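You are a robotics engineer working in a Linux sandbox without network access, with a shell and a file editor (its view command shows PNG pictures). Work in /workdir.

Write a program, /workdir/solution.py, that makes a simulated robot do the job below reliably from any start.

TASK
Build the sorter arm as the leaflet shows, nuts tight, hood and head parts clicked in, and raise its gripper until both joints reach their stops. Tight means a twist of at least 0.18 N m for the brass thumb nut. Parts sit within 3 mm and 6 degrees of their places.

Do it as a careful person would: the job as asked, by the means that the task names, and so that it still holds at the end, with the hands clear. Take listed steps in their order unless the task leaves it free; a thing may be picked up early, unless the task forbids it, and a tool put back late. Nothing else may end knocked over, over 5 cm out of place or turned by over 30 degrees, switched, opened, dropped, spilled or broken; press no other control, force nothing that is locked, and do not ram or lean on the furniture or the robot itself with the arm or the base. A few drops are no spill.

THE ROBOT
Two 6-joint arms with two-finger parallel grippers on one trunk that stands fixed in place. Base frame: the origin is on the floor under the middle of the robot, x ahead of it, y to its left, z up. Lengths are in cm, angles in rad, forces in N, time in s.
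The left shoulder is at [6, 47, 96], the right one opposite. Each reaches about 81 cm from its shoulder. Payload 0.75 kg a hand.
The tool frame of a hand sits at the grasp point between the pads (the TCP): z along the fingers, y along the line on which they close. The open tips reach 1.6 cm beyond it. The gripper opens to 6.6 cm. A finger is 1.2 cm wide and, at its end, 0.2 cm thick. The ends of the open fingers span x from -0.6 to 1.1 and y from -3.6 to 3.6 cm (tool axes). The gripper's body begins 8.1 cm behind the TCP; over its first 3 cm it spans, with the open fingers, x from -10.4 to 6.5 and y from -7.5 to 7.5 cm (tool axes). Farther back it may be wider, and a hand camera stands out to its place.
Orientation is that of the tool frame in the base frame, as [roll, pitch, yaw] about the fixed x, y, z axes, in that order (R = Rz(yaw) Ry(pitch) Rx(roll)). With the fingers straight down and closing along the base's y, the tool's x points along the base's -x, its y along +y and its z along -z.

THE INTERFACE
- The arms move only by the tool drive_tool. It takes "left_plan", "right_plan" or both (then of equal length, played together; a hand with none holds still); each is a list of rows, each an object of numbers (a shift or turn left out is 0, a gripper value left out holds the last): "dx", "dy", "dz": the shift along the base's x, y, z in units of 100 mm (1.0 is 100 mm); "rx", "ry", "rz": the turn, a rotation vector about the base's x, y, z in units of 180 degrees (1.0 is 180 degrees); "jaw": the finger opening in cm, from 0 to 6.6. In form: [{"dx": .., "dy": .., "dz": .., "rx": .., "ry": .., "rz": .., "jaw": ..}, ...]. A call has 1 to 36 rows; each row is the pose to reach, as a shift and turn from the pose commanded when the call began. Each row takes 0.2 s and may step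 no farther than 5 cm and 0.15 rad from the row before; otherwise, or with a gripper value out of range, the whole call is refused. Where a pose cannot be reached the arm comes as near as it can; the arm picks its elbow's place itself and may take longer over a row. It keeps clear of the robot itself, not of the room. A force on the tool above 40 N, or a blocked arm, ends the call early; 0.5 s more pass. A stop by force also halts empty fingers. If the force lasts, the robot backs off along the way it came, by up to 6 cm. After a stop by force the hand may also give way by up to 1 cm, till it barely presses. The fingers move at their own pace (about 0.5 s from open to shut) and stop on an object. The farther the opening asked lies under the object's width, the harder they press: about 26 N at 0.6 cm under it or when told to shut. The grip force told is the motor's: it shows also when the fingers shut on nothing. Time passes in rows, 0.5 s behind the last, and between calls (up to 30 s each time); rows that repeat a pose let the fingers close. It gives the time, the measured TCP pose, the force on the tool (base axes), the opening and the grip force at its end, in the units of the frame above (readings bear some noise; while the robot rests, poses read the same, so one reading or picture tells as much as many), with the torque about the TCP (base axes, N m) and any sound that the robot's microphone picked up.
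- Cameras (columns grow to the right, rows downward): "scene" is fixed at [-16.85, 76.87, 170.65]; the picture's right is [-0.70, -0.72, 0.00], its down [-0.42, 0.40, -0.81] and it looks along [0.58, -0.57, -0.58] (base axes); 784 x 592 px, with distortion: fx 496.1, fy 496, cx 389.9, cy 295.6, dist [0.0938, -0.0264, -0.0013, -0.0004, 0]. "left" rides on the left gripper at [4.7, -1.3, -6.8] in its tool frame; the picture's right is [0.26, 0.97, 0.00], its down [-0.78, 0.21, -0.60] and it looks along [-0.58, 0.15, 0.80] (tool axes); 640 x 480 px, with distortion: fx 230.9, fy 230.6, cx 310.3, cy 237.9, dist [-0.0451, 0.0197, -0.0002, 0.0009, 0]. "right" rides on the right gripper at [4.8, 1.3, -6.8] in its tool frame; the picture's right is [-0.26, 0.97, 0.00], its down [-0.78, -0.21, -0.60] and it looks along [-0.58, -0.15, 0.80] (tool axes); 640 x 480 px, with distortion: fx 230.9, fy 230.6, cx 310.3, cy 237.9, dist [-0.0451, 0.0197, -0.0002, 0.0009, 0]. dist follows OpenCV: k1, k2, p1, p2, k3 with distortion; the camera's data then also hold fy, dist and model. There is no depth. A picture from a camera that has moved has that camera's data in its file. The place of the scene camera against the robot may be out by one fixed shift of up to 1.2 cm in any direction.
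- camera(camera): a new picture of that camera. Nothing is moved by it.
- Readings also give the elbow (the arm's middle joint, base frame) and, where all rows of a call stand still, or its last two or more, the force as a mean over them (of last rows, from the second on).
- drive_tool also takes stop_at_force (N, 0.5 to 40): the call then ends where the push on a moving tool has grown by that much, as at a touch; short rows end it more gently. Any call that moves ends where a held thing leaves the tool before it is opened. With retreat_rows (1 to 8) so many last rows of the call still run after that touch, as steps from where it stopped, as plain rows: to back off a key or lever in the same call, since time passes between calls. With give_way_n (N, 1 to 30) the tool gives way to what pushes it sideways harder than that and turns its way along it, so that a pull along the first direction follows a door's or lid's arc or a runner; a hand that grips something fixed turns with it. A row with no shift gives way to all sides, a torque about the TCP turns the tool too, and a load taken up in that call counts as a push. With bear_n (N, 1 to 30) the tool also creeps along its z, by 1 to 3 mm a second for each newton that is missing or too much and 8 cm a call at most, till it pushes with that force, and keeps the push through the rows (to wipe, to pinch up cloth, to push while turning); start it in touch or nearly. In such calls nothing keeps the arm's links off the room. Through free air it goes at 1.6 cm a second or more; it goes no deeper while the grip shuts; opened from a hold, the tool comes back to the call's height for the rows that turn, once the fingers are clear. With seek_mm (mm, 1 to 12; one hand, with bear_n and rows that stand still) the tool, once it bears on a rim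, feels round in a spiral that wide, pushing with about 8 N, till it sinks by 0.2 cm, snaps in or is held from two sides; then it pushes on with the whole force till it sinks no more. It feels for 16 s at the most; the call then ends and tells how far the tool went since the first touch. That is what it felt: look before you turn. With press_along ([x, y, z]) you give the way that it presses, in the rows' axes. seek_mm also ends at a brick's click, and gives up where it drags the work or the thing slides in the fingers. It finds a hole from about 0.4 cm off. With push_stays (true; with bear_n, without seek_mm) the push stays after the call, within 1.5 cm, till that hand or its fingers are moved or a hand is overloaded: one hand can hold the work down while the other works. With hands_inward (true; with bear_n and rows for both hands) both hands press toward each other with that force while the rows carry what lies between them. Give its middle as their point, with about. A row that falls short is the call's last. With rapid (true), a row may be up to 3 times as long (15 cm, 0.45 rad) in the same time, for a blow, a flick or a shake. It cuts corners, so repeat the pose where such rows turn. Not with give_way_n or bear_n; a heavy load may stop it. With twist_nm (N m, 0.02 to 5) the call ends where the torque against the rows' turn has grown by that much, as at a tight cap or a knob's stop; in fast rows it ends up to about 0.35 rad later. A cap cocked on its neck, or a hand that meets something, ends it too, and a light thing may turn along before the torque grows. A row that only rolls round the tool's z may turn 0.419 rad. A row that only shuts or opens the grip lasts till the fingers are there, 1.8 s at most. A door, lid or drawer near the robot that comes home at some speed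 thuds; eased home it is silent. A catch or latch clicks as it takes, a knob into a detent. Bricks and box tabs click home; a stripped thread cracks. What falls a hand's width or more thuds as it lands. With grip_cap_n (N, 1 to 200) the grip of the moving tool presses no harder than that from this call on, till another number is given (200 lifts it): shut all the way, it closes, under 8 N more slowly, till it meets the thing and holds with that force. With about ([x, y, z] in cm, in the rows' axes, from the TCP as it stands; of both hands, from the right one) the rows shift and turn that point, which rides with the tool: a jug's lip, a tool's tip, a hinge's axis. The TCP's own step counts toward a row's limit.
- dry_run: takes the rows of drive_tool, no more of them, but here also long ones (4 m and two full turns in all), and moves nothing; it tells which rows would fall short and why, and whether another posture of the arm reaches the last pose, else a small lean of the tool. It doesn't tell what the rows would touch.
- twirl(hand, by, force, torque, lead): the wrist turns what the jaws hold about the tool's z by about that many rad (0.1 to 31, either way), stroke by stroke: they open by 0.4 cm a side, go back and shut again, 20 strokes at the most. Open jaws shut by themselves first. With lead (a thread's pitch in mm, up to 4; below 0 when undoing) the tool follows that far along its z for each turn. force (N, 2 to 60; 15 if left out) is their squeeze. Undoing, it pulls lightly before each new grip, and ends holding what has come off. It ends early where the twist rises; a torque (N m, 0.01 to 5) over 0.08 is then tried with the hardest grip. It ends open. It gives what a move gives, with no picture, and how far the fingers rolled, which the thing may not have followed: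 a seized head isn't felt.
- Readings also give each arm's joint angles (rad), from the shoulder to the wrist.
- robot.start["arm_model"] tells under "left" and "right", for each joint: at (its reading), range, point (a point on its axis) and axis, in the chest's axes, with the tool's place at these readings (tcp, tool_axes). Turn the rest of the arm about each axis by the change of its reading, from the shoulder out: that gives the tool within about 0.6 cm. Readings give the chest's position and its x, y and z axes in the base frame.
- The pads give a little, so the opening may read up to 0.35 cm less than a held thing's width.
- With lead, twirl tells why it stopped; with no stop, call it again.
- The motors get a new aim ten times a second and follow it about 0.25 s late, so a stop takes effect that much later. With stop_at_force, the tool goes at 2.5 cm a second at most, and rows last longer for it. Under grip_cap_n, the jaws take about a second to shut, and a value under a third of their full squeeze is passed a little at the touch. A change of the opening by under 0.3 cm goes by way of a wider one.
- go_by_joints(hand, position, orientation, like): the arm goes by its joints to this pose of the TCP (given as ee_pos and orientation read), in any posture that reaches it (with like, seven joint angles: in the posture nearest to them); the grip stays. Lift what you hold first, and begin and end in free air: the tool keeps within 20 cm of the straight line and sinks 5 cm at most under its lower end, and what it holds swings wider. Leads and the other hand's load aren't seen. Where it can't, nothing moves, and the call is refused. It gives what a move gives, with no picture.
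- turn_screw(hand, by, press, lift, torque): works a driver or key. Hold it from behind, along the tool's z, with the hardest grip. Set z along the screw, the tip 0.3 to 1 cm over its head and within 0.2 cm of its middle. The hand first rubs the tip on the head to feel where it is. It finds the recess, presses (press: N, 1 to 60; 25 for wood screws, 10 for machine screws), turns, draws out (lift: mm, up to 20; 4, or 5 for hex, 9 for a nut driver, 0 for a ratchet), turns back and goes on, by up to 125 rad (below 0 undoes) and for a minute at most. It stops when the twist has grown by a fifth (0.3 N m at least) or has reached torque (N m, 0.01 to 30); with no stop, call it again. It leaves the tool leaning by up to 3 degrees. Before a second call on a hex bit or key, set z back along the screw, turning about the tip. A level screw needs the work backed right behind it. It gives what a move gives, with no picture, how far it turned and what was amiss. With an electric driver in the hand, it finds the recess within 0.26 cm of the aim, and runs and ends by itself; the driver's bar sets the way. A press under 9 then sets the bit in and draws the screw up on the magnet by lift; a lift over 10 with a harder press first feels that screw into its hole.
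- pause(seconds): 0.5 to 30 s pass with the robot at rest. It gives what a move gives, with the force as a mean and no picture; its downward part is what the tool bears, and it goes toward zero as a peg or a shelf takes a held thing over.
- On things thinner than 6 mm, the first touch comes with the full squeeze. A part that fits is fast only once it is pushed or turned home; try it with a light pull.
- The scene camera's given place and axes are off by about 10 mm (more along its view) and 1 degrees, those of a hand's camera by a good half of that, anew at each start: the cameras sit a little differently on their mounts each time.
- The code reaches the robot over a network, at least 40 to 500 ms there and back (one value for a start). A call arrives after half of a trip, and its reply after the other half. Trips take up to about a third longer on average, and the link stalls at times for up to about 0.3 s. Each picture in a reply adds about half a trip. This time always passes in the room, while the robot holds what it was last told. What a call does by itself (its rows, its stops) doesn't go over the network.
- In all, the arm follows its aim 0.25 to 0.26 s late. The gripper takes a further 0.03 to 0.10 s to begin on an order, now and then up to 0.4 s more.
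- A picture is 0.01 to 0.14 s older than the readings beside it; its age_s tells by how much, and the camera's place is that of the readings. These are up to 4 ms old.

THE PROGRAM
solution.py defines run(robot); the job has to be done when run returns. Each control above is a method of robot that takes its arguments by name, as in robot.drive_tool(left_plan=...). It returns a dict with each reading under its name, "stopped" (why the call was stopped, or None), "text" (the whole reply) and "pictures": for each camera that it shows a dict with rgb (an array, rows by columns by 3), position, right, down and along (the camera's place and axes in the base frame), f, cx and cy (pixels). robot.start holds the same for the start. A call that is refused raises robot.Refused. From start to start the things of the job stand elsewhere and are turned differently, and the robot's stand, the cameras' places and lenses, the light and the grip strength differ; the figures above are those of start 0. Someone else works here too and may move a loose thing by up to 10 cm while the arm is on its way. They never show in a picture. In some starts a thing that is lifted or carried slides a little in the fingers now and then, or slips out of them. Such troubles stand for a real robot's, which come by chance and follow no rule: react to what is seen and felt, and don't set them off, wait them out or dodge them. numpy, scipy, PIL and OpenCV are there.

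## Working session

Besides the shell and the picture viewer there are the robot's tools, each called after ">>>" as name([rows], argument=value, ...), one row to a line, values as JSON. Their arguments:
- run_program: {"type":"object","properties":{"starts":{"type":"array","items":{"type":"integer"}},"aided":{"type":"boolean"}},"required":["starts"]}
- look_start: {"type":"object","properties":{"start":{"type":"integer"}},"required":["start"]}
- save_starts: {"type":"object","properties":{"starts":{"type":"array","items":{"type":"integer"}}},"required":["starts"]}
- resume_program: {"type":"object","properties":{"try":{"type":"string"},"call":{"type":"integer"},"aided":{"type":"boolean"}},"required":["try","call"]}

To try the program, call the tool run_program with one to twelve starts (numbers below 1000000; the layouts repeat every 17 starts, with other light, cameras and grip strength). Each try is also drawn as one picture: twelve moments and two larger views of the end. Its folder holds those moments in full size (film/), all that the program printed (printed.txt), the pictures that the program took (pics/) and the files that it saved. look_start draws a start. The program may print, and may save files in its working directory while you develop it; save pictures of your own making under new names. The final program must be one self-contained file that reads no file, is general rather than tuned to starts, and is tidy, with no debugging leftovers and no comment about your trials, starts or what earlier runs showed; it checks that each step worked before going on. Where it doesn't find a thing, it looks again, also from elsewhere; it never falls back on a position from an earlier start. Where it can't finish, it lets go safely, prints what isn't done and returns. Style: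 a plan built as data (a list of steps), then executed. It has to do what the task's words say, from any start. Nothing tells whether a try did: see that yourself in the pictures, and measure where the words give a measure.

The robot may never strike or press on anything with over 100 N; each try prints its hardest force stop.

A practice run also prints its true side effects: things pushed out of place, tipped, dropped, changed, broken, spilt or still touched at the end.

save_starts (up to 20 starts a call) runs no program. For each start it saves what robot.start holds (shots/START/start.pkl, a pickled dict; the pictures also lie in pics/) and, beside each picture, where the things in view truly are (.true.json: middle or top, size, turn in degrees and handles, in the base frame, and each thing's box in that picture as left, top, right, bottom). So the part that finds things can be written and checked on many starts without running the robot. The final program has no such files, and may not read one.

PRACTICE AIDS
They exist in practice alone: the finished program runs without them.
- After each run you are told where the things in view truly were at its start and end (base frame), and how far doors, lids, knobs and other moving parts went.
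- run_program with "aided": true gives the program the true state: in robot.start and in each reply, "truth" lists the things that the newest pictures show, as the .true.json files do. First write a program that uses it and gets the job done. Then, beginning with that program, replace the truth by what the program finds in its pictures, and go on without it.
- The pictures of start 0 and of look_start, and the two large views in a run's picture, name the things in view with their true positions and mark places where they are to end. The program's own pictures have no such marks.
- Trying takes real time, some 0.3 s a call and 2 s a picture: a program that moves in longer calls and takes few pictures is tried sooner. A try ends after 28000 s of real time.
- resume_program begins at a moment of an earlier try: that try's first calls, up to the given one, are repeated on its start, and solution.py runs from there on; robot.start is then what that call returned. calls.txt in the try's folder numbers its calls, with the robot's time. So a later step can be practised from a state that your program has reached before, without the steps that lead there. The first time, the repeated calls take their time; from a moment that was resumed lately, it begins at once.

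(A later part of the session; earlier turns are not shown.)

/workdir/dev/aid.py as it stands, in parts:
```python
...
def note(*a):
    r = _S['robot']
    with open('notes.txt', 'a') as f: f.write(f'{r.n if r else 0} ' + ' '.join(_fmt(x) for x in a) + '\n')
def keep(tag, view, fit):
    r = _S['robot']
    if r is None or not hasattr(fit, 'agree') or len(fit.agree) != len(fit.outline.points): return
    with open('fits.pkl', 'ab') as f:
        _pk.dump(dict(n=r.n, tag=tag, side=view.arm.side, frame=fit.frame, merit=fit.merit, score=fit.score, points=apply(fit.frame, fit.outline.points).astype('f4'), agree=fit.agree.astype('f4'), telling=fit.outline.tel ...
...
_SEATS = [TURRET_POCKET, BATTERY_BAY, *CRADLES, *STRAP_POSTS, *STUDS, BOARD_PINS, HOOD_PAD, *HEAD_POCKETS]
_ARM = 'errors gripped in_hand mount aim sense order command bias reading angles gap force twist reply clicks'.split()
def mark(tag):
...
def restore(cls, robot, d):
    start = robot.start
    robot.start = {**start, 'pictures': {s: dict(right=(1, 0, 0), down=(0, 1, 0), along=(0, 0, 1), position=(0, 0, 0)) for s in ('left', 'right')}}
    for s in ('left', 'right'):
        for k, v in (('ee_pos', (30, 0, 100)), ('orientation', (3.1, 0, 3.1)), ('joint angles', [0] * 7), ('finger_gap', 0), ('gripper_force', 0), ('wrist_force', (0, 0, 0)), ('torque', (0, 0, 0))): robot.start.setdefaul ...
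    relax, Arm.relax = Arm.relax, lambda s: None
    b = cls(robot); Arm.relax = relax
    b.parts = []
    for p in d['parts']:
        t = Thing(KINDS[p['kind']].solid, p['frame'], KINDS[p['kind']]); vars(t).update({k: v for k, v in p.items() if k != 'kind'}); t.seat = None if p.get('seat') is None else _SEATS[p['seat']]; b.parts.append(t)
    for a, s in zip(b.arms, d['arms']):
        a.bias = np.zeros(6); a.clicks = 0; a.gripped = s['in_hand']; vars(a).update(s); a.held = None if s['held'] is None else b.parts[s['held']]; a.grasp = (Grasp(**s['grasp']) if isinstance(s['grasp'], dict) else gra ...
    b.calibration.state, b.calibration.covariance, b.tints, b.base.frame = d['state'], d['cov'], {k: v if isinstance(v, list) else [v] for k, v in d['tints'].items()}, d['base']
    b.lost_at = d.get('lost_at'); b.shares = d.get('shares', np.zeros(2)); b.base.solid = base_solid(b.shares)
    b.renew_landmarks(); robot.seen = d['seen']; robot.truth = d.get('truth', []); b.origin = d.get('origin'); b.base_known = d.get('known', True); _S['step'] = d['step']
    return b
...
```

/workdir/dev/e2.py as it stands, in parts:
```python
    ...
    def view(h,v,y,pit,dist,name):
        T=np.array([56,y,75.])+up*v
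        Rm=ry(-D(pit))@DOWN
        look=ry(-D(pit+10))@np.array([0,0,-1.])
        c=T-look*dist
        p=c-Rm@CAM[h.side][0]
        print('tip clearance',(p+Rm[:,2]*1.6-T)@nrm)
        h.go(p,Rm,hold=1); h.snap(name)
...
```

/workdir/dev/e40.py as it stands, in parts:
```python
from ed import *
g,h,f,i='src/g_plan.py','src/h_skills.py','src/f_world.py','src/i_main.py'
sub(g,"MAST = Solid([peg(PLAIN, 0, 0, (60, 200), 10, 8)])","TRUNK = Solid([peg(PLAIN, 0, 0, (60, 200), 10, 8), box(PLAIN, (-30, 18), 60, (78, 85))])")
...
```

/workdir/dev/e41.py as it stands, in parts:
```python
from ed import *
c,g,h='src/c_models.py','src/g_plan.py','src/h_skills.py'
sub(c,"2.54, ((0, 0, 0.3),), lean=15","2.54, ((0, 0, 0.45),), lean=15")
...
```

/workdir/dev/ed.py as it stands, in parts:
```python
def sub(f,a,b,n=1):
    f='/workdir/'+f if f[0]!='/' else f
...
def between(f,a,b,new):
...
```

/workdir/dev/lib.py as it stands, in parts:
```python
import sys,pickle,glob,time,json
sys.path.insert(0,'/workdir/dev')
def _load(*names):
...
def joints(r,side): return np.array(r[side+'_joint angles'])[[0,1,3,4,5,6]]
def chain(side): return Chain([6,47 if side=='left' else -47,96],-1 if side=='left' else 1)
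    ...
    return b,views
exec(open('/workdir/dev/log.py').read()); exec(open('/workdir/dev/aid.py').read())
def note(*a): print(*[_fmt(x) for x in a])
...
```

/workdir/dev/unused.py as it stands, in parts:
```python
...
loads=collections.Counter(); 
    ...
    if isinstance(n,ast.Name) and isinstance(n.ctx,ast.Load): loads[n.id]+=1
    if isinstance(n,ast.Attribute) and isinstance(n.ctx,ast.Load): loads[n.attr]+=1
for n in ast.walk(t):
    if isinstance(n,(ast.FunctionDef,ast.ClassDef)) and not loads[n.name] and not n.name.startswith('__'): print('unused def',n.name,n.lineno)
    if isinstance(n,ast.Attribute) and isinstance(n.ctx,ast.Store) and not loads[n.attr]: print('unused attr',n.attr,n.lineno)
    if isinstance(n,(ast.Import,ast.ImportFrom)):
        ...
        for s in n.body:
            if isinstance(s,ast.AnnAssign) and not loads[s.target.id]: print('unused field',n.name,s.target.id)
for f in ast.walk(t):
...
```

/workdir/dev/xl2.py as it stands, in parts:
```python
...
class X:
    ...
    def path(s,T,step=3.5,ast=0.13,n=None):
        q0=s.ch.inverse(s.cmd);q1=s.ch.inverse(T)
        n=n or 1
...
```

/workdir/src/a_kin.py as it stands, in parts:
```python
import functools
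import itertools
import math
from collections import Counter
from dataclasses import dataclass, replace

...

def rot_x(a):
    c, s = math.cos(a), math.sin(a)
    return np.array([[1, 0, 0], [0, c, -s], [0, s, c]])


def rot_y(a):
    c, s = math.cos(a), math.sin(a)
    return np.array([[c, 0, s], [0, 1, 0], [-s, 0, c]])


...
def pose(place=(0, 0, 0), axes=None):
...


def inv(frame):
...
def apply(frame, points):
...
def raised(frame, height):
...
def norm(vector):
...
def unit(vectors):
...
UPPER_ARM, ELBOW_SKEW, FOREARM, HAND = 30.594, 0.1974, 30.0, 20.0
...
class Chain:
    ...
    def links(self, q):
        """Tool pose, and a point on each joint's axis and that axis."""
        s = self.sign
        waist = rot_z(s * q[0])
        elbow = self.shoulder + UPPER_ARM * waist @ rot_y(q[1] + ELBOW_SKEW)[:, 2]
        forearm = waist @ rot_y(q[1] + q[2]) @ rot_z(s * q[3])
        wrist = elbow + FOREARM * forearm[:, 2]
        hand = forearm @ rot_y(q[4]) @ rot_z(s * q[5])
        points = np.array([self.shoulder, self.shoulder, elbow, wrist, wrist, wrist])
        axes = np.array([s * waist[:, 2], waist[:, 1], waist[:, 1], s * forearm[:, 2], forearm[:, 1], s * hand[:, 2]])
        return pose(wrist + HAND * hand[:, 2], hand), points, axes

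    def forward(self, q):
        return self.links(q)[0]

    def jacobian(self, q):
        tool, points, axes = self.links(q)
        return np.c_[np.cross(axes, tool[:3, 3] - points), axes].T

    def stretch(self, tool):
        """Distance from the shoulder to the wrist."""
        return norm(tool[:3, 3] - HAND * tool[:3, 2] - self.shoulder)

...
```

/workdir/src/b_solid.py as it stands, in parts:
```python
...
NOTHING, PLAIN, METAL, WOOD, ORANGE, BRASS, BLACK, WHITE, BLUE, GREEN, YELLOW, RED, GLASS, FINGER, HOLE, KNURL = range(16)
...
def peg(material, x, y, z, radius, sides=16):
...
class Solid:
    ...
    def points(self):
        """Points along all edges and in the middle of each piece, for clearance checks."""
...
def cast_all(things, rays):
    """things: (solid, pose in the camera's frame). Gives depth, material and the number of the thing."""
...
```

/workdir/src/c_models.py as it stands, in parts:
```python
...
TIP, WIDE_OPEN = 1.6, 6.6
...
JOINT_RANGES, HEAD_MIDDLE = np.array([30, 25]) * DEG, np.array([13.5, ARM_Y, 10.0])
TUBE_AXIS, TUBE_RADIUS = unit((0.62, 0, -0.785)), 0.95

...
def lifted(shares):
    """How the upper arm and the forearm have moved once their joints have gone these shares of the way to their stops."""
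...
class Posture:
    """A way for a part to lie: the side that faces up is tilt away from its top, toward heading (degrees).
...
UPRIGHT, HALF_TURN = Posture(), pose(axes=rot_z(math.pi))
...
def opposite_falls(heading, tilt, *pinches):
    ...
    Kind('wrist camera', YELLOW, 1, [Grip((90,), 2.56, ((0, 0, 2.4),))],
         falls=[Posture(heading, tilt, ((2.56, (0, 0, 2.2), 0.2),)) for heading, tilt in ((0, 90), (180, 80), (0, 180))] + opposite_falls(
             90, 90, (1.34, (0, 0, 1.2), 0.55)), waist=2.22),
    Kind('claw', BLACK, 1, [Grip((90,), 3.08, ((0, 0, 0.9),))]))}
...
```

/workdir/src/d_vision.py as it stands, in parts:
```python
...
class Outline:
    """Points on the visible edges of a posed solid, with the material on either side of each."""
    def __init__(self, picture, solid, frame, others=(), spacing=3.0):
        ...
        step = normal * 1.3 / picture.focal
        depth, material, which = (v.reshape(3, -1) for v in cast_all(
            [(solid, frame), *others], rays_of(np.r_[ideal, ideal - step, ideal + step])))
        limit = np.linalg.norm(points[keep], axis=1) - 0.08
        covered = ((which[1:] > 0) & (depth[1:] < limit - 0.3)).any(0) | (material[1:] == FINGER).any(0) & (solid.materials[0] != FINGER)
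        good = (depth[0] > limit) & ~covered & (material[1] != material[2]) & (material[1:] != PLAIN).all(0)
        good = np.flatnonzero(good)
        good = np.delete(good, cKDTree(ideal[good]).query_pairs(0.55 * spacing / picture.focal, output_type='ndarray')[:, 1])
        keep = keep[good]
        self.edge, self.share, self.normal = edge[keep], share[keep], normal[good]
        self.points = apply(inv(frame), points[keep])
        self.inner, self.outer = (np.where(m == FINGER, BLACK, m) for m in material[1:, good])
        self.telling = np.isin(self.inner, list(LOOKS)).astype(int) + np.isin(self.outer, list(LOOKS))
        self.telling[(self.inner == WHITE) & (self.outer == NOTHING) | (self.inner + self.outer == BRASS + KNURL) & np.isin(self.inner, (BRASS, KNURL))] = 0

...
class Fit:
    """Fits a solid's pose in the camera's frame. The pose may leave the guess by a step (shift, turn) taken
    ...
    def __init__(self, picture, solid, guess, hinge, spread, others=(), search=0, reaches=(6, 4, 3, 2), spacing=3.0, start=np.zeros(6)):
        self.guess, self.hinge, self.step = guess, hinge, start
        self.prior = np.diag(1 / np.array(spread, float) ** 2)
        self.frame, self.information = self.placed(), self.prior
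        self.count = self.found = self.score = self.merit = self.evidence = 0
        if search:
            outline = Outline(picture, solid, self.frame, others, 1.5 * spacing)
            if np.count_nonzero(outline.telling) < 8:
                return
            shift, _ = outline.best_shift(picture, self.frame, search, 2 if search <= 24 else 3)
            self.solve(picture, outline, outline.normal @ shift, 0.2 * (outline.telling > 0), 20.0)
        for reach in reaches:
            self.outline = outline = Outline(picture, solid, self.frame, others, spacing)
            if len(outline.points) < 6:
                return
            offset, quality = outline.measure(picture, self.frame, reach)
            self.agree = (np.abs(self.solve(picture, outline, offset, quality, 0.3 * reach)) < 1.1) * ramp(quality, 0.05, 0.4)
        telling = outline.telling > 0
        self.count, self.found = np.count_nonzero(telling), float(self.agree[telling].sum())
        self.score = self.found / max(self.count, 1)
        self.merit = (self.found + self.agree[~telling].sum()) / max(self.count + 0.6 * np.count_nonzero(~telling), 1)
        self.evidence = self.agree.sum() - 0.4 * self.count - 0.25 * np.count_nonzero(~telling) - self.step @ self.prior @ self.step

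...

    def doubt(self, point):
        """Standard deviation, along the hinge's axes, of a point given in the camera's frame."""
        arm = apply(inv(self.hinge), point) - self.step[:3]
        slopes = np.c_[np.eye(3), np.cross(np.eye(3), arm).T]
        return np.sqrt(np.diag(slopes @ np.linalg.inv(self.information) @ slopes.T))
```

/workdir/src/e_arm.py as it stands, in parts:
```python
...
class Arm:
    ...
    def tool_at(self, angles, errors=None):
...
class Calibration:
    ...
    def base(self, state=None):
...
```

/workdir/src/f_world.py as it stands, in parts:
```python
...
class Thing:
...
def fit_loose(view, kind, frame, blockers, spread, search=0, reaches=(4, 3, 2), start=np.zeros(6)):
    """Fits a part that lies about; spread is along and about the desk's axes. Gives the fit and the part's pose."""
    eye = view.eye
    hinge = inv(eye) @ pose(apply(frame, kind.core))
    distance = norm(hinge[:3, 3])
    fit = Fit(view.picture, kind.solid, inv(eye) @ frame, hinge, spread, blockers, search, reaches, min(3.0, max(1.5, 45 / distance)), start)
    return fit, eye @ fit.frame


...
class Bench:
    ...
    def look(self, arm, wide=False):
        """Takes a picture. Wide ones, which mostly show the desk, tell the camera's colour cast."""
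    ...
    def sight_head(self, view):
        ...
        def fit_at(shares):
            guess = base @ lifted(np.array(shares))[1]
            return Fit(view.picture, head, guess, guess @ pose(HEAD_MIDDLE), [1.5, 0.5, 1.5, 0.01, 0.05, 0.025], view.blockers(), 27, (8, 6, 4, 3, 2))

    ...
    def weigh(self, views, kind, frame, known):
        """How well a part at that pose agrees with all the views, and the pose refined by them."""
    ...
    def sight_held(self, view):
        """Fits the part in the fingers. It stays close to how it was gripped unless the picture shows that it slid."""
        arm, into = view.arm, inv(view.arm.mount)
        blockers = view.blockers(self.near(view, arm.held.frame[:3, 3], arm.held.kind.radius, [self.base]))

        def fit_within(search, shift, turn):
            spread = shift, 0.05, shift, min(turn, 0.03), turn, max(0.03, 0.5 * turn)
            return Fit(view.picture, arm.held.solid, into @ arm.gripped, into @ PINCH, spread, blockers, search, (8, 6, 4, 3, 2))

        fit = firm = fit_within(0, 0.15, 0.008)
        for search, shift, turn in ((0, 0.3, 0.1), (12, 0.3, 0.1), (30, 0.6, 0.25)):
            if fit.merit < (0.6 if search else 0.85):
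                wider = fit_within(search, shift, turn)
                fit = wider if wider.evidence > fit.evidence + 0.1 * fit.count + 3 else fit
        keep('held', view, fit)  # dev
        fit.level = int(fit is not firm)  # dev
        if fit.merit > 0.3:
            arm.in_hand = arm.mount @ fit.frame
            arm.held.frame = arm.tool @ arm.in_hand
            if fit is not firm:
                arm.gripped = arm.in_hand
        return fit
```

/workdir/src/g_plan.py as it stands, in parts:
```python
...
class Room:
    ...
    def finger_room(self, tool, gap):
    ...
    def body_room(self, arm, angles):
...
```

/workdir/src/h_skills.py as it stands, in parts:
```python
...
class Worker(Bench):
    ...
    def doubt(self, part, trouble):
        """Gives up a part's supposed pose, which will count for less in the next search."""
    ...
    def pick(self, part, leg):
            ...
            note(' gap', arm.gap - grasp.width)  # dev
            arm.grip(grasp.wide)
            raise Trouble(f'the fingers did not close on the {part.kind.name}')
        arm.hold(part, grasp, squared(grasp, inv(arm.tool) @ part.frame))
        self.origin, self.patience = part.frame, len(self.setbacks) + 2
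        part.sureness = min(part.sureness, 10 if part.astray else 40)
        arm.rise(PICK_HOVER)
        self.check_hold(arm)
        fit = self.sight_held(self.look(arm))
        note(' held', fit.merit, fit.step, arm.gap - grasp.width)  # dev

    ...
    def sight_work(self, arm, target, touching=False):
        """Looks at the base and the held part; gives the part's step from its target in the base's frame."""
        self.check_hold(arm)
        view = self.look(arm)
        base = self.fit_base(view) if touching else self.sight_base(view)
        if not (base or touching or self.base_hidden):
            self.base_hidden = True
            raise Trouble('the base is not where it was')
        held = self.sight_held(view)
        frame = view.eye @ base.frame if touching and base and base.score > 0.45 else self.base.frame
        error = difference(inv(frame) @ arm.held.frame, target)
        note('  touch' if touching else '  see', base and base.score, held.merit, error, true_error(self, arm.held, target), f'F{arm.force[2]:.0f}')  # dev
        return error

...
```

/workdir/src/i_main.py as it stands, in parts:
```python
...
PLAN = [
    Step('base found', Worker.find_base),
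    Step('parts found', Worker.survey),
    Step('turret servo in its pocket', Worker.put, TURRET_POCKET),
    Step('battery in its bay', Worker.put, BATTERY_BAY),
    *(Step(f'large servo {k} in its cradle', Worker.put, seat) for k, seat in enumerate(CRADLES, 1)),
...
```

```bash
cd /workdir; cat > /tmp/e4.py <<'E'
import sys; sys.path.insert(0,'/workdir/dev')
from ed import *
sub('src/a_kin.py','from collections import Counter\n','')
between('src/a_kin.py','def rot_x(a):','def rot_y(a):','')
between('src/a_kin.py','    def jacobian(self, q):','    def stretch(self','')
sub('src/c_models.py','TUBE_AXIS, TUBE_RADIUS = unit((0.62, 0, -0.785)), 0.95','TUBE_AXIS = unit((0.62, 0, -0.785))')
between('src/d_vision.py','\n    def doubt(self, point):',None,'')
sub('src/d_vision.py','self.edge, self.share, self.normal = edge[keep], share[keep], normal[good]\n        self.points = apply(inv(frame), points[keep])','self.points, self.normal = apply(inv(frame), points[keep[good]]), normal[good]')
sub('src/d_vision.py','        keep = keep[good]\n','')
sub('src/h_skills.py','''        held = self.sight_held(view)
        frame = view.eye''','''        self.sight_held(view)
        frame = view.eye''')
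sub('src/h_skills.py','base and base.score, held.merit, error','base and base.score, self.held_fit.merit, error')
sub('src/h_skills.py','''        fit = self.sight_held(self.look(arm))
        note(' held', fit.merit, fit.step, arm.gap - grasp.width)  # dev''','''        self.sight_held(self.look(arm))
        note(' held', self.held_fit.merit, self.held_fit.step, arm.gap - grasp.width)  # dev''')
sub('src/f_world.py','''        fit.level = int(fit is not firm)  # dev
''','''        self.held_fit = fit  # dev
''')
sub('src/f_world.py','''                arm.gripped = arm.in_hand
        return fit
''','''                arm.gripped = arm.in_hand
''')
sub('dev/unused.py',"loads[n.attr]+=1","loads[n.attr]+=1; loads['.'+n.attr]+=1")
sub('dev/unused.py',"and not loads[n.attr]: print","and not loads['.'+n.attr]: print")
sub('dev/unused.py',"and not loads[s.target.id]: print","and not loads['.'+s.target.id]: print")
sub('dev/aid.py',"a.clicks = 0;","a.clicks = a.earlier_clicks = 0;")
sub('dev/aid.py',"reply clicks'","reply clicks earlier_clicks'")
E
python /tmp/e4.py; grep -n "sight_held" src/*.py; grep -n "links(" src/*.py; ./final.sh; python dev/unused.py; awk 'length>140 {print FILENAME": "FNR": "length}' src/*.py; sed -n '/^class Outline/,/def contrast/p' src/d_vision.py | tail -14
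```

```text
src/f_world.py:408:    def sight_held(self, view):
src/h_skills.py:239:        self.sight_held(self.look(arm))
src/h_skills.py:256:        self.sight_held(view)
src/a_kin.py:102:    def links(self, q):
src/a_kin.py:115:        return self.links(q)[0]
src/e_arm.py:65:        reach = norm((self.chain.links(angles)[1][3] - self.chain.shoulder)[:2])
src/g_plan.py:73:        tool, joints = arm.tool_at(angles), arm.chain.links(angles)[1]
2414 solution.py
unused def run 2407
unused attr outline 699
longest lines [142, 143, 143, 144, 149, 150, 153, 156] over 140: 11
src/c_models.py: 29: 143
src/c_models.py: 124: 141
src/c_models.py: 203: 144
src/d_vision.py: 126: 156
src/f_world.py: 112: 141
src/f_world.py: 137: 149
src/f_world.py: 218: 150
src/f_world.py: 339: 141
src/f_world.py: 355: 153
src/f_world.py: 359: 150
src/g_plan.py: 103: 142
src/h_skills.py: 171: 143
src/h_skills.py: 259: 164
src/h_skills.py: 518: 159
        step = normal * 1.3 / picture.focal
        depth, material, which = (v.reshape(3, -1) for v in cast_all(
            [(solid, frame), *others], rays_of(np.r_[ideal, ideal - step, ideal + step])))
        limit = np.linalg.norm(points[keep], axis=1) - 0.08
        covered = ((which[1:] > 0) & (depth[1:] < limit - 0.3)).any(0) | (material[1:] == FINGER).any(0) & (solid.materials[0] != FINGER)
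        good = (depth[0] > limit) & ~covered & (material[1] != material[2]) & (material[1:] != PLAIN).all(0)
        good = np.flatnonzero(good)
        good = np.delete(good, cKDTree(ideal[good]).query_pairs(0.55 * spacing / picture.focal, output_type='ndarray')[:, 1])
        self.points, self.normal = apply(inv(frame), points[keep[good]]), normal[good]
        self.inner, self.outer = (np.where(m == FINGER, BLACK, m) for m in material[1:, good])
        self.telling = np.isin(self.inner, list(LOOKS)).astype(int) + np.isin(self.outer, list(LOOKS))
        self.telling[(self.inner == WHITE) & (self.outer == NOTHING) | (self.inner + self.outer == BRASS + KNURL) & np.isin(self.inner, (BRASS, KNURL))] = 0

    def contrast(self, picture, pixels):
```

```bash
cd /workdir; for x in c_models.py:29 c_models.py:124 c_models.py:203 f_world.py:112 f_world.py:137 f_world.py:218 f_world.py:339 f_world.py:355 f_world.py:359 g_plan.py:103 h_skills.py:171; do sed -n "${x#*:}p" src/${x%:*}; done; grep -n "links(\|rot_x\|jacobian" dev/*.py | cut -c1-100 | head
```

```text
                   slab(FINGER, [(-8.4, -10.0), (-10.4, -10.4), (-12.7, -13.0), (-11.0, -15.5), (-6.3, -15.0), (-6.3, -11.4)], 1, (-2.4, 2.4)),
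    'thumb nut': [peg(BRASS, 0, 0, (1.3, 1.405), 1.26, 24), peg(KNURL, 0, 0, (0.3, 1.4), 1.27, 24), peg(BRASS, 0, 0, (0.295, 0.4), 1.26, 24),
         falls=opposite_falls(0, 89, (5.4, (0, 0, 2.6), 0.2), (1.44, (0, 1.0, 5.55), 0.95)) + opposite_falls(90, 76, (1.98, (0, 0, 1.9), 0.2))),
    fit = Fit(view.picture, kind.solid, inv(eye) @ frame, hinge, spread, blockers, search, reaches, min(3.0, max(1.5, 45 / distance)), start)
    materials = [np.where(which == 0, material, NOTHING) for _, material, which in (cast_all([(solid, frame), *blockers], rays) for frame in frames)]
            return Fit(view.picture, head, guess, guess @ pose(HEAD_MIDDLE), [1.5, 0.5, 1.5, 0.01, 0.05, 0.025], view.blockers(), 27, (8, 6, 4, 3, 2))
                        found.append((merit - 0.1 * doubts - 0.03 * (posture is not UPRIGHT), Thing(kind.solid, frame, kind, astray=astray)))
                beside = [other if other.seat else Thing(other.solid, raised(other.frame, part.frame[2, 3] - other.frame[2, 3])) for other in self.parts]
                    note(' found', part.kind.name, merit, lie_of(part.kind, part.frame)[0], apply(part.frame, part.kind.core)) if astray else 0  # dev
        spare = min(self.body_room(arm, angles) + 0.5, self.finger_room(tool, round(arm.gap, 1)), apply(tool, (0, 0, TIP))[2] - self.desk - 1)
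                self.parts = [part for part in self.parts if part.seat or self.weigh(views[arm], part.kind, part.frame, [self.base])[0] > 0.25]
dev/err2.py:6:    T,P,A=ch.links(q); el,wr=P[2],P[3]; tcp=T[:3,3]
dev/fr3.py:17:    tool,pts,ax=ch.links(q); ms=[((pts[1]+pts[2])/2,0.8),((pts[2]+pts[3])/2,0.85),(pts
dev/fr3.py:34:    C=np.array([ch.jacobian(d['q'])@r for d,r in zip(S,R)]); print(' cart res mm',14.8
dev/lag1.py:19:    T,P,A=chain(s).links(q); h=np.linalg.norm((T[:3,3]-P[0])[:2]); hw=np.linalg.norm(
dev/lag3.py:9:        reach=norm((ch.links(q)[1][3]-ch.shoulder)[:2]); f=np.array([0.0022,0.003+0.00
```

```bash
cd /workdir; cat > /tmp/e5.py <<'E'
import sys; sys.path.insert(0,'/workdir/dev')
from ed import *
sub('src/a_kin.py','''"""Tool pose, and a point on each joint's axis and that axis."""''','''"""The tool's pose and the places of the elbow and the wrist."""''')
between('src/a_kin.py','        points = np.array([self.shoulder, self.shoulder','\n    def forward','        return pose(wrist + HAND * hand[:, 2], hand), elbow, wrist\n')
sub('src/e_arm.py','self.chain.links(angles)[1][3]','self.chain.links(angles)[2]')
sub('src/g_plan.py','''        tool, joints = arm.tool_at(angles), arm.chain.links(angles)[1]
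        forearm = np.linspace(joints[2], joints[3], 16)''','''        tool, forearm = arm.tool_at(angles), np.linspace(*arm.chain.links(angles)[1:], 16)''')
sub('src/c_models.py','(-6.3, -15.0), (-6.3, -11.4)], 1, (-2.4, 2.4)),','(-6.3, -15.0), (-6.3, -11.4)],\n                        1, (-2.4, 2.4)),')
sub('src/c_models.py','1.27, 24), peg(BRASS, 0, 0, (0.295, 0.4), 1.26, 24),\n                  peg(KNURL','1.27, 24),\n                  peg(BRASS, 0, 0, (0.295, 0.4), 1.26, 24), peg(KNURL')
sub('src/c_models.py','falls=opposite_falls(0, 89, (5.4, (0, 0, 2.6), 0.2), (1.44, (0, 1.0, 5.55), 0.95)) + opposite_falls(90, 76, (1.98, (0, 0, 1.9), 0.2))),',
 'falls=[*opposite_falls(0, 89, (5.4, (0, 0, 2.6), 0.2), (1.44, (0, 1.0, 5.55), 0.95)),\n                *opposite_falls(90, 76, (1.98, (0, 0, 1.9), 0.2))]),')
sub('src/c_models.py','''falls=[Posture(heading, tilt, ((2.56, (0, 0, 2.2), 0.2),)) for heading, tilt in ((0, 90), (180, 80), (0, 180))] + opposite_falls(
             90, 90, (1.34, (0, 0, 1.2), 0.55)), waist=2.22),''','''falls=[*(Posture(heading, tilt, ((2.56, (0, 0, 2.2), 0.2),)) for heading, tilt in ((0, 90), (180, 80), (0, 180))),
                *opposite_falls(90, 90, (1.34, (0, 0, 1.2), 0.55))], waist=2.22),''')
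sub('src/d_vision.py','''        self.telling[(self.inner == WHITE) & (self.outer == NOTHING) | (self.inner + self.outer == BRASS + KNURL) & np.isin(self.inner, (BRASS, KNURL))] = 0
''','''        all_brass = np.isin(self.inner, (BRASS, KNURL)) & np.isin(self.outer, (BRASS, KNURL))
        self.telling[all_brass | (self.inner == WHITE) & (self.outer == NOTHING)] = 0
''')
sub('src/d_vision.py','self.outline = outline = Outline(picture, solid, self.frame, others, spacing)\n','outline = Outline(picture, solid, self.frame, others, spacing)\n            self.outline = outline  # dev\n')
sub('src/f_world.py','''    distance = norm(hinge[:3, 3])
    fit = Fit(view.picture, kind.solid, inv(eye) @ frame, hinge, spread, blockers, search, reaches, min(3.0, max(1.5, 45 / distance)), start)''','''    spacing = min(3.0, max(1.5, 45 / norm(hinge[:3, 3])))
    fit = Fit(view.picture, kind.solid, inv(eye) @ frame, hinge, spread, blockers, search, reaches, spacing, start)''')
sub('src/f_world.py','''    materials = [np.where(which == 0, material, NOTHING) for _, material, which in (cast_all([(solid, frame), *blockers], rays) for frame in frames)]''','''    casts = [cast_all([(solid, frame), *blockers], rays) for frame in frames]
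    materials = [np.where(which == 0, material, NOTHING) for _, material, which in casts]''')
sub('src/f_world.py','''            guess = base @ lifted(np.array(shares))[1]
            return Fit(view.picture, head, guess, guess @ pose(HEAD_MIDDLE), [1.5, 0.5, 1.5, 0.01, 0.05, 0.025], view''','''            guess, spread = base @ lifted(np.array(shares))[1], [1.5, 0.5, 1.5, 0.01, 0.05, 0.025]
            return Fit(view.picture, head, guess, guess @ pose(HEAD_MIDDLE), spread, view''')
sub('src/f_world.py','''                        found.append((merit - 0.1 * doubts - 0.03 * (posture is not UPRIGHT), Thing''','''                        merit -= 0.1 * doubts + 0.03 * (posture is not UPRIGHT)
                        found.append((merit, Thing''')
sub('src/f_world.py','''                beside = [other if other.seat else Thing(other.solid, raised(other.frame, part.frame[2, 3] - other.frame[2, 3])) for other in self.parts]''','''                beside = [other if other.seat else Thing(other.solid, raised(other.frame, part.frame[2, 3] - other.frame[2, 3]))
                          for other in self.parts]''')
sub('src/g_plan.py','''        spare = min(self.body_room(arm, angles) + 0.5, self.finger_room(tool, round(arm.gap, 1)), apply(tool, (0, 0, TIP))[2] - self.desk - 1)''','''        spare = min(self.body_room(arm, angles) + 0.5, self.finger_room(tool, round(arm.gap, 1)),
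                    apply(tool, (0, 0, TIP))[2] - self.desk - 1)''')
sub('src/h_skills.py','''                self.parts = [part for part in self.parts if part.seat or self.weigh(views[arm], part.kind, part.frame, [self.base])[0] > 0.25]''','''                self.parts = [part for part in self.parts
                              if part.seat or self.weigh(views[arm], part.kind, part.frame, [self.base])[0] > 0.25]''')
sub('src/a_kin.py','import functools\n','''"""Builds the sorter arm kit and raises its head.

Everything is found by fitting models of the base and the parts to the hand cameras' pictures. Each sighting of the
base also refines the arms' calibration. PLAN, at the end, lists the steps; a step that goes wrong is tried anew
from what is then seen. Lengths are in cm, angles in rad.
"""
import functools
''')
E
python /tmp/e5.py; ./final.sh; python dev/unused.py; cd dev; python t9.py 9 15
```

```text
2425 solution.py
unused def run 2418
longest lines [136, 137, 137, 137, 137, 138, 140, 140] over 140: 0
9 tuvo r-90/0=5.6>(12,-6) l180/-45=3.9 | bary r-0/-3=1.6 | lavo l-90/0=0.8 | lavo l90/3=0.7 | stap l-0/3=1.0 | stap l-0/0=1.0 | thut l-0/0=0.2 spin l0 | thut l-0/0=0.9 spin l0 | serd r90/20=1.1 | hood r180/30=4.6 press l20 | wrvo r-0/0=1.1 press r0 | wrra r-0/0=0.2 press r0 | claw r-0/0=0.8 press r0 | lift r [-1.    0.   -0.09] 1.0 22s
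15 tuvo r180/-20=3.3 | bary r180/20=9.4>(5,7) l-0/-15=4.6 | lavo l90/3=0.8 | lavo l-90/10=3.4>(-9,7) r-90/0=0.9 | stap l-0/0=1.0 | stap l180/10=2.0 | thut l180/3=1.1 spin r0 | thut l60/0=5.1[11s]>(-9,7) r-90/0=0.1 spin r0 | serd r-90/0=7.8>(-9,7) l90/15=3.1 | hood r-0/20=9.5[15s]>(8,7) l180/20=5.5 press l10 | wrvo r90/0=3.0>(-9,7) l-0/0=1.4 press l0 | wrra r180/0=2.3>(-9,7) l180/0=0.4 press l0 | claw r180/0=6.5[8s]>(-9,7) l-0/0=1.5 press l0 | lift l [-0.96  0.26 -0.09] -1.0 67s
```

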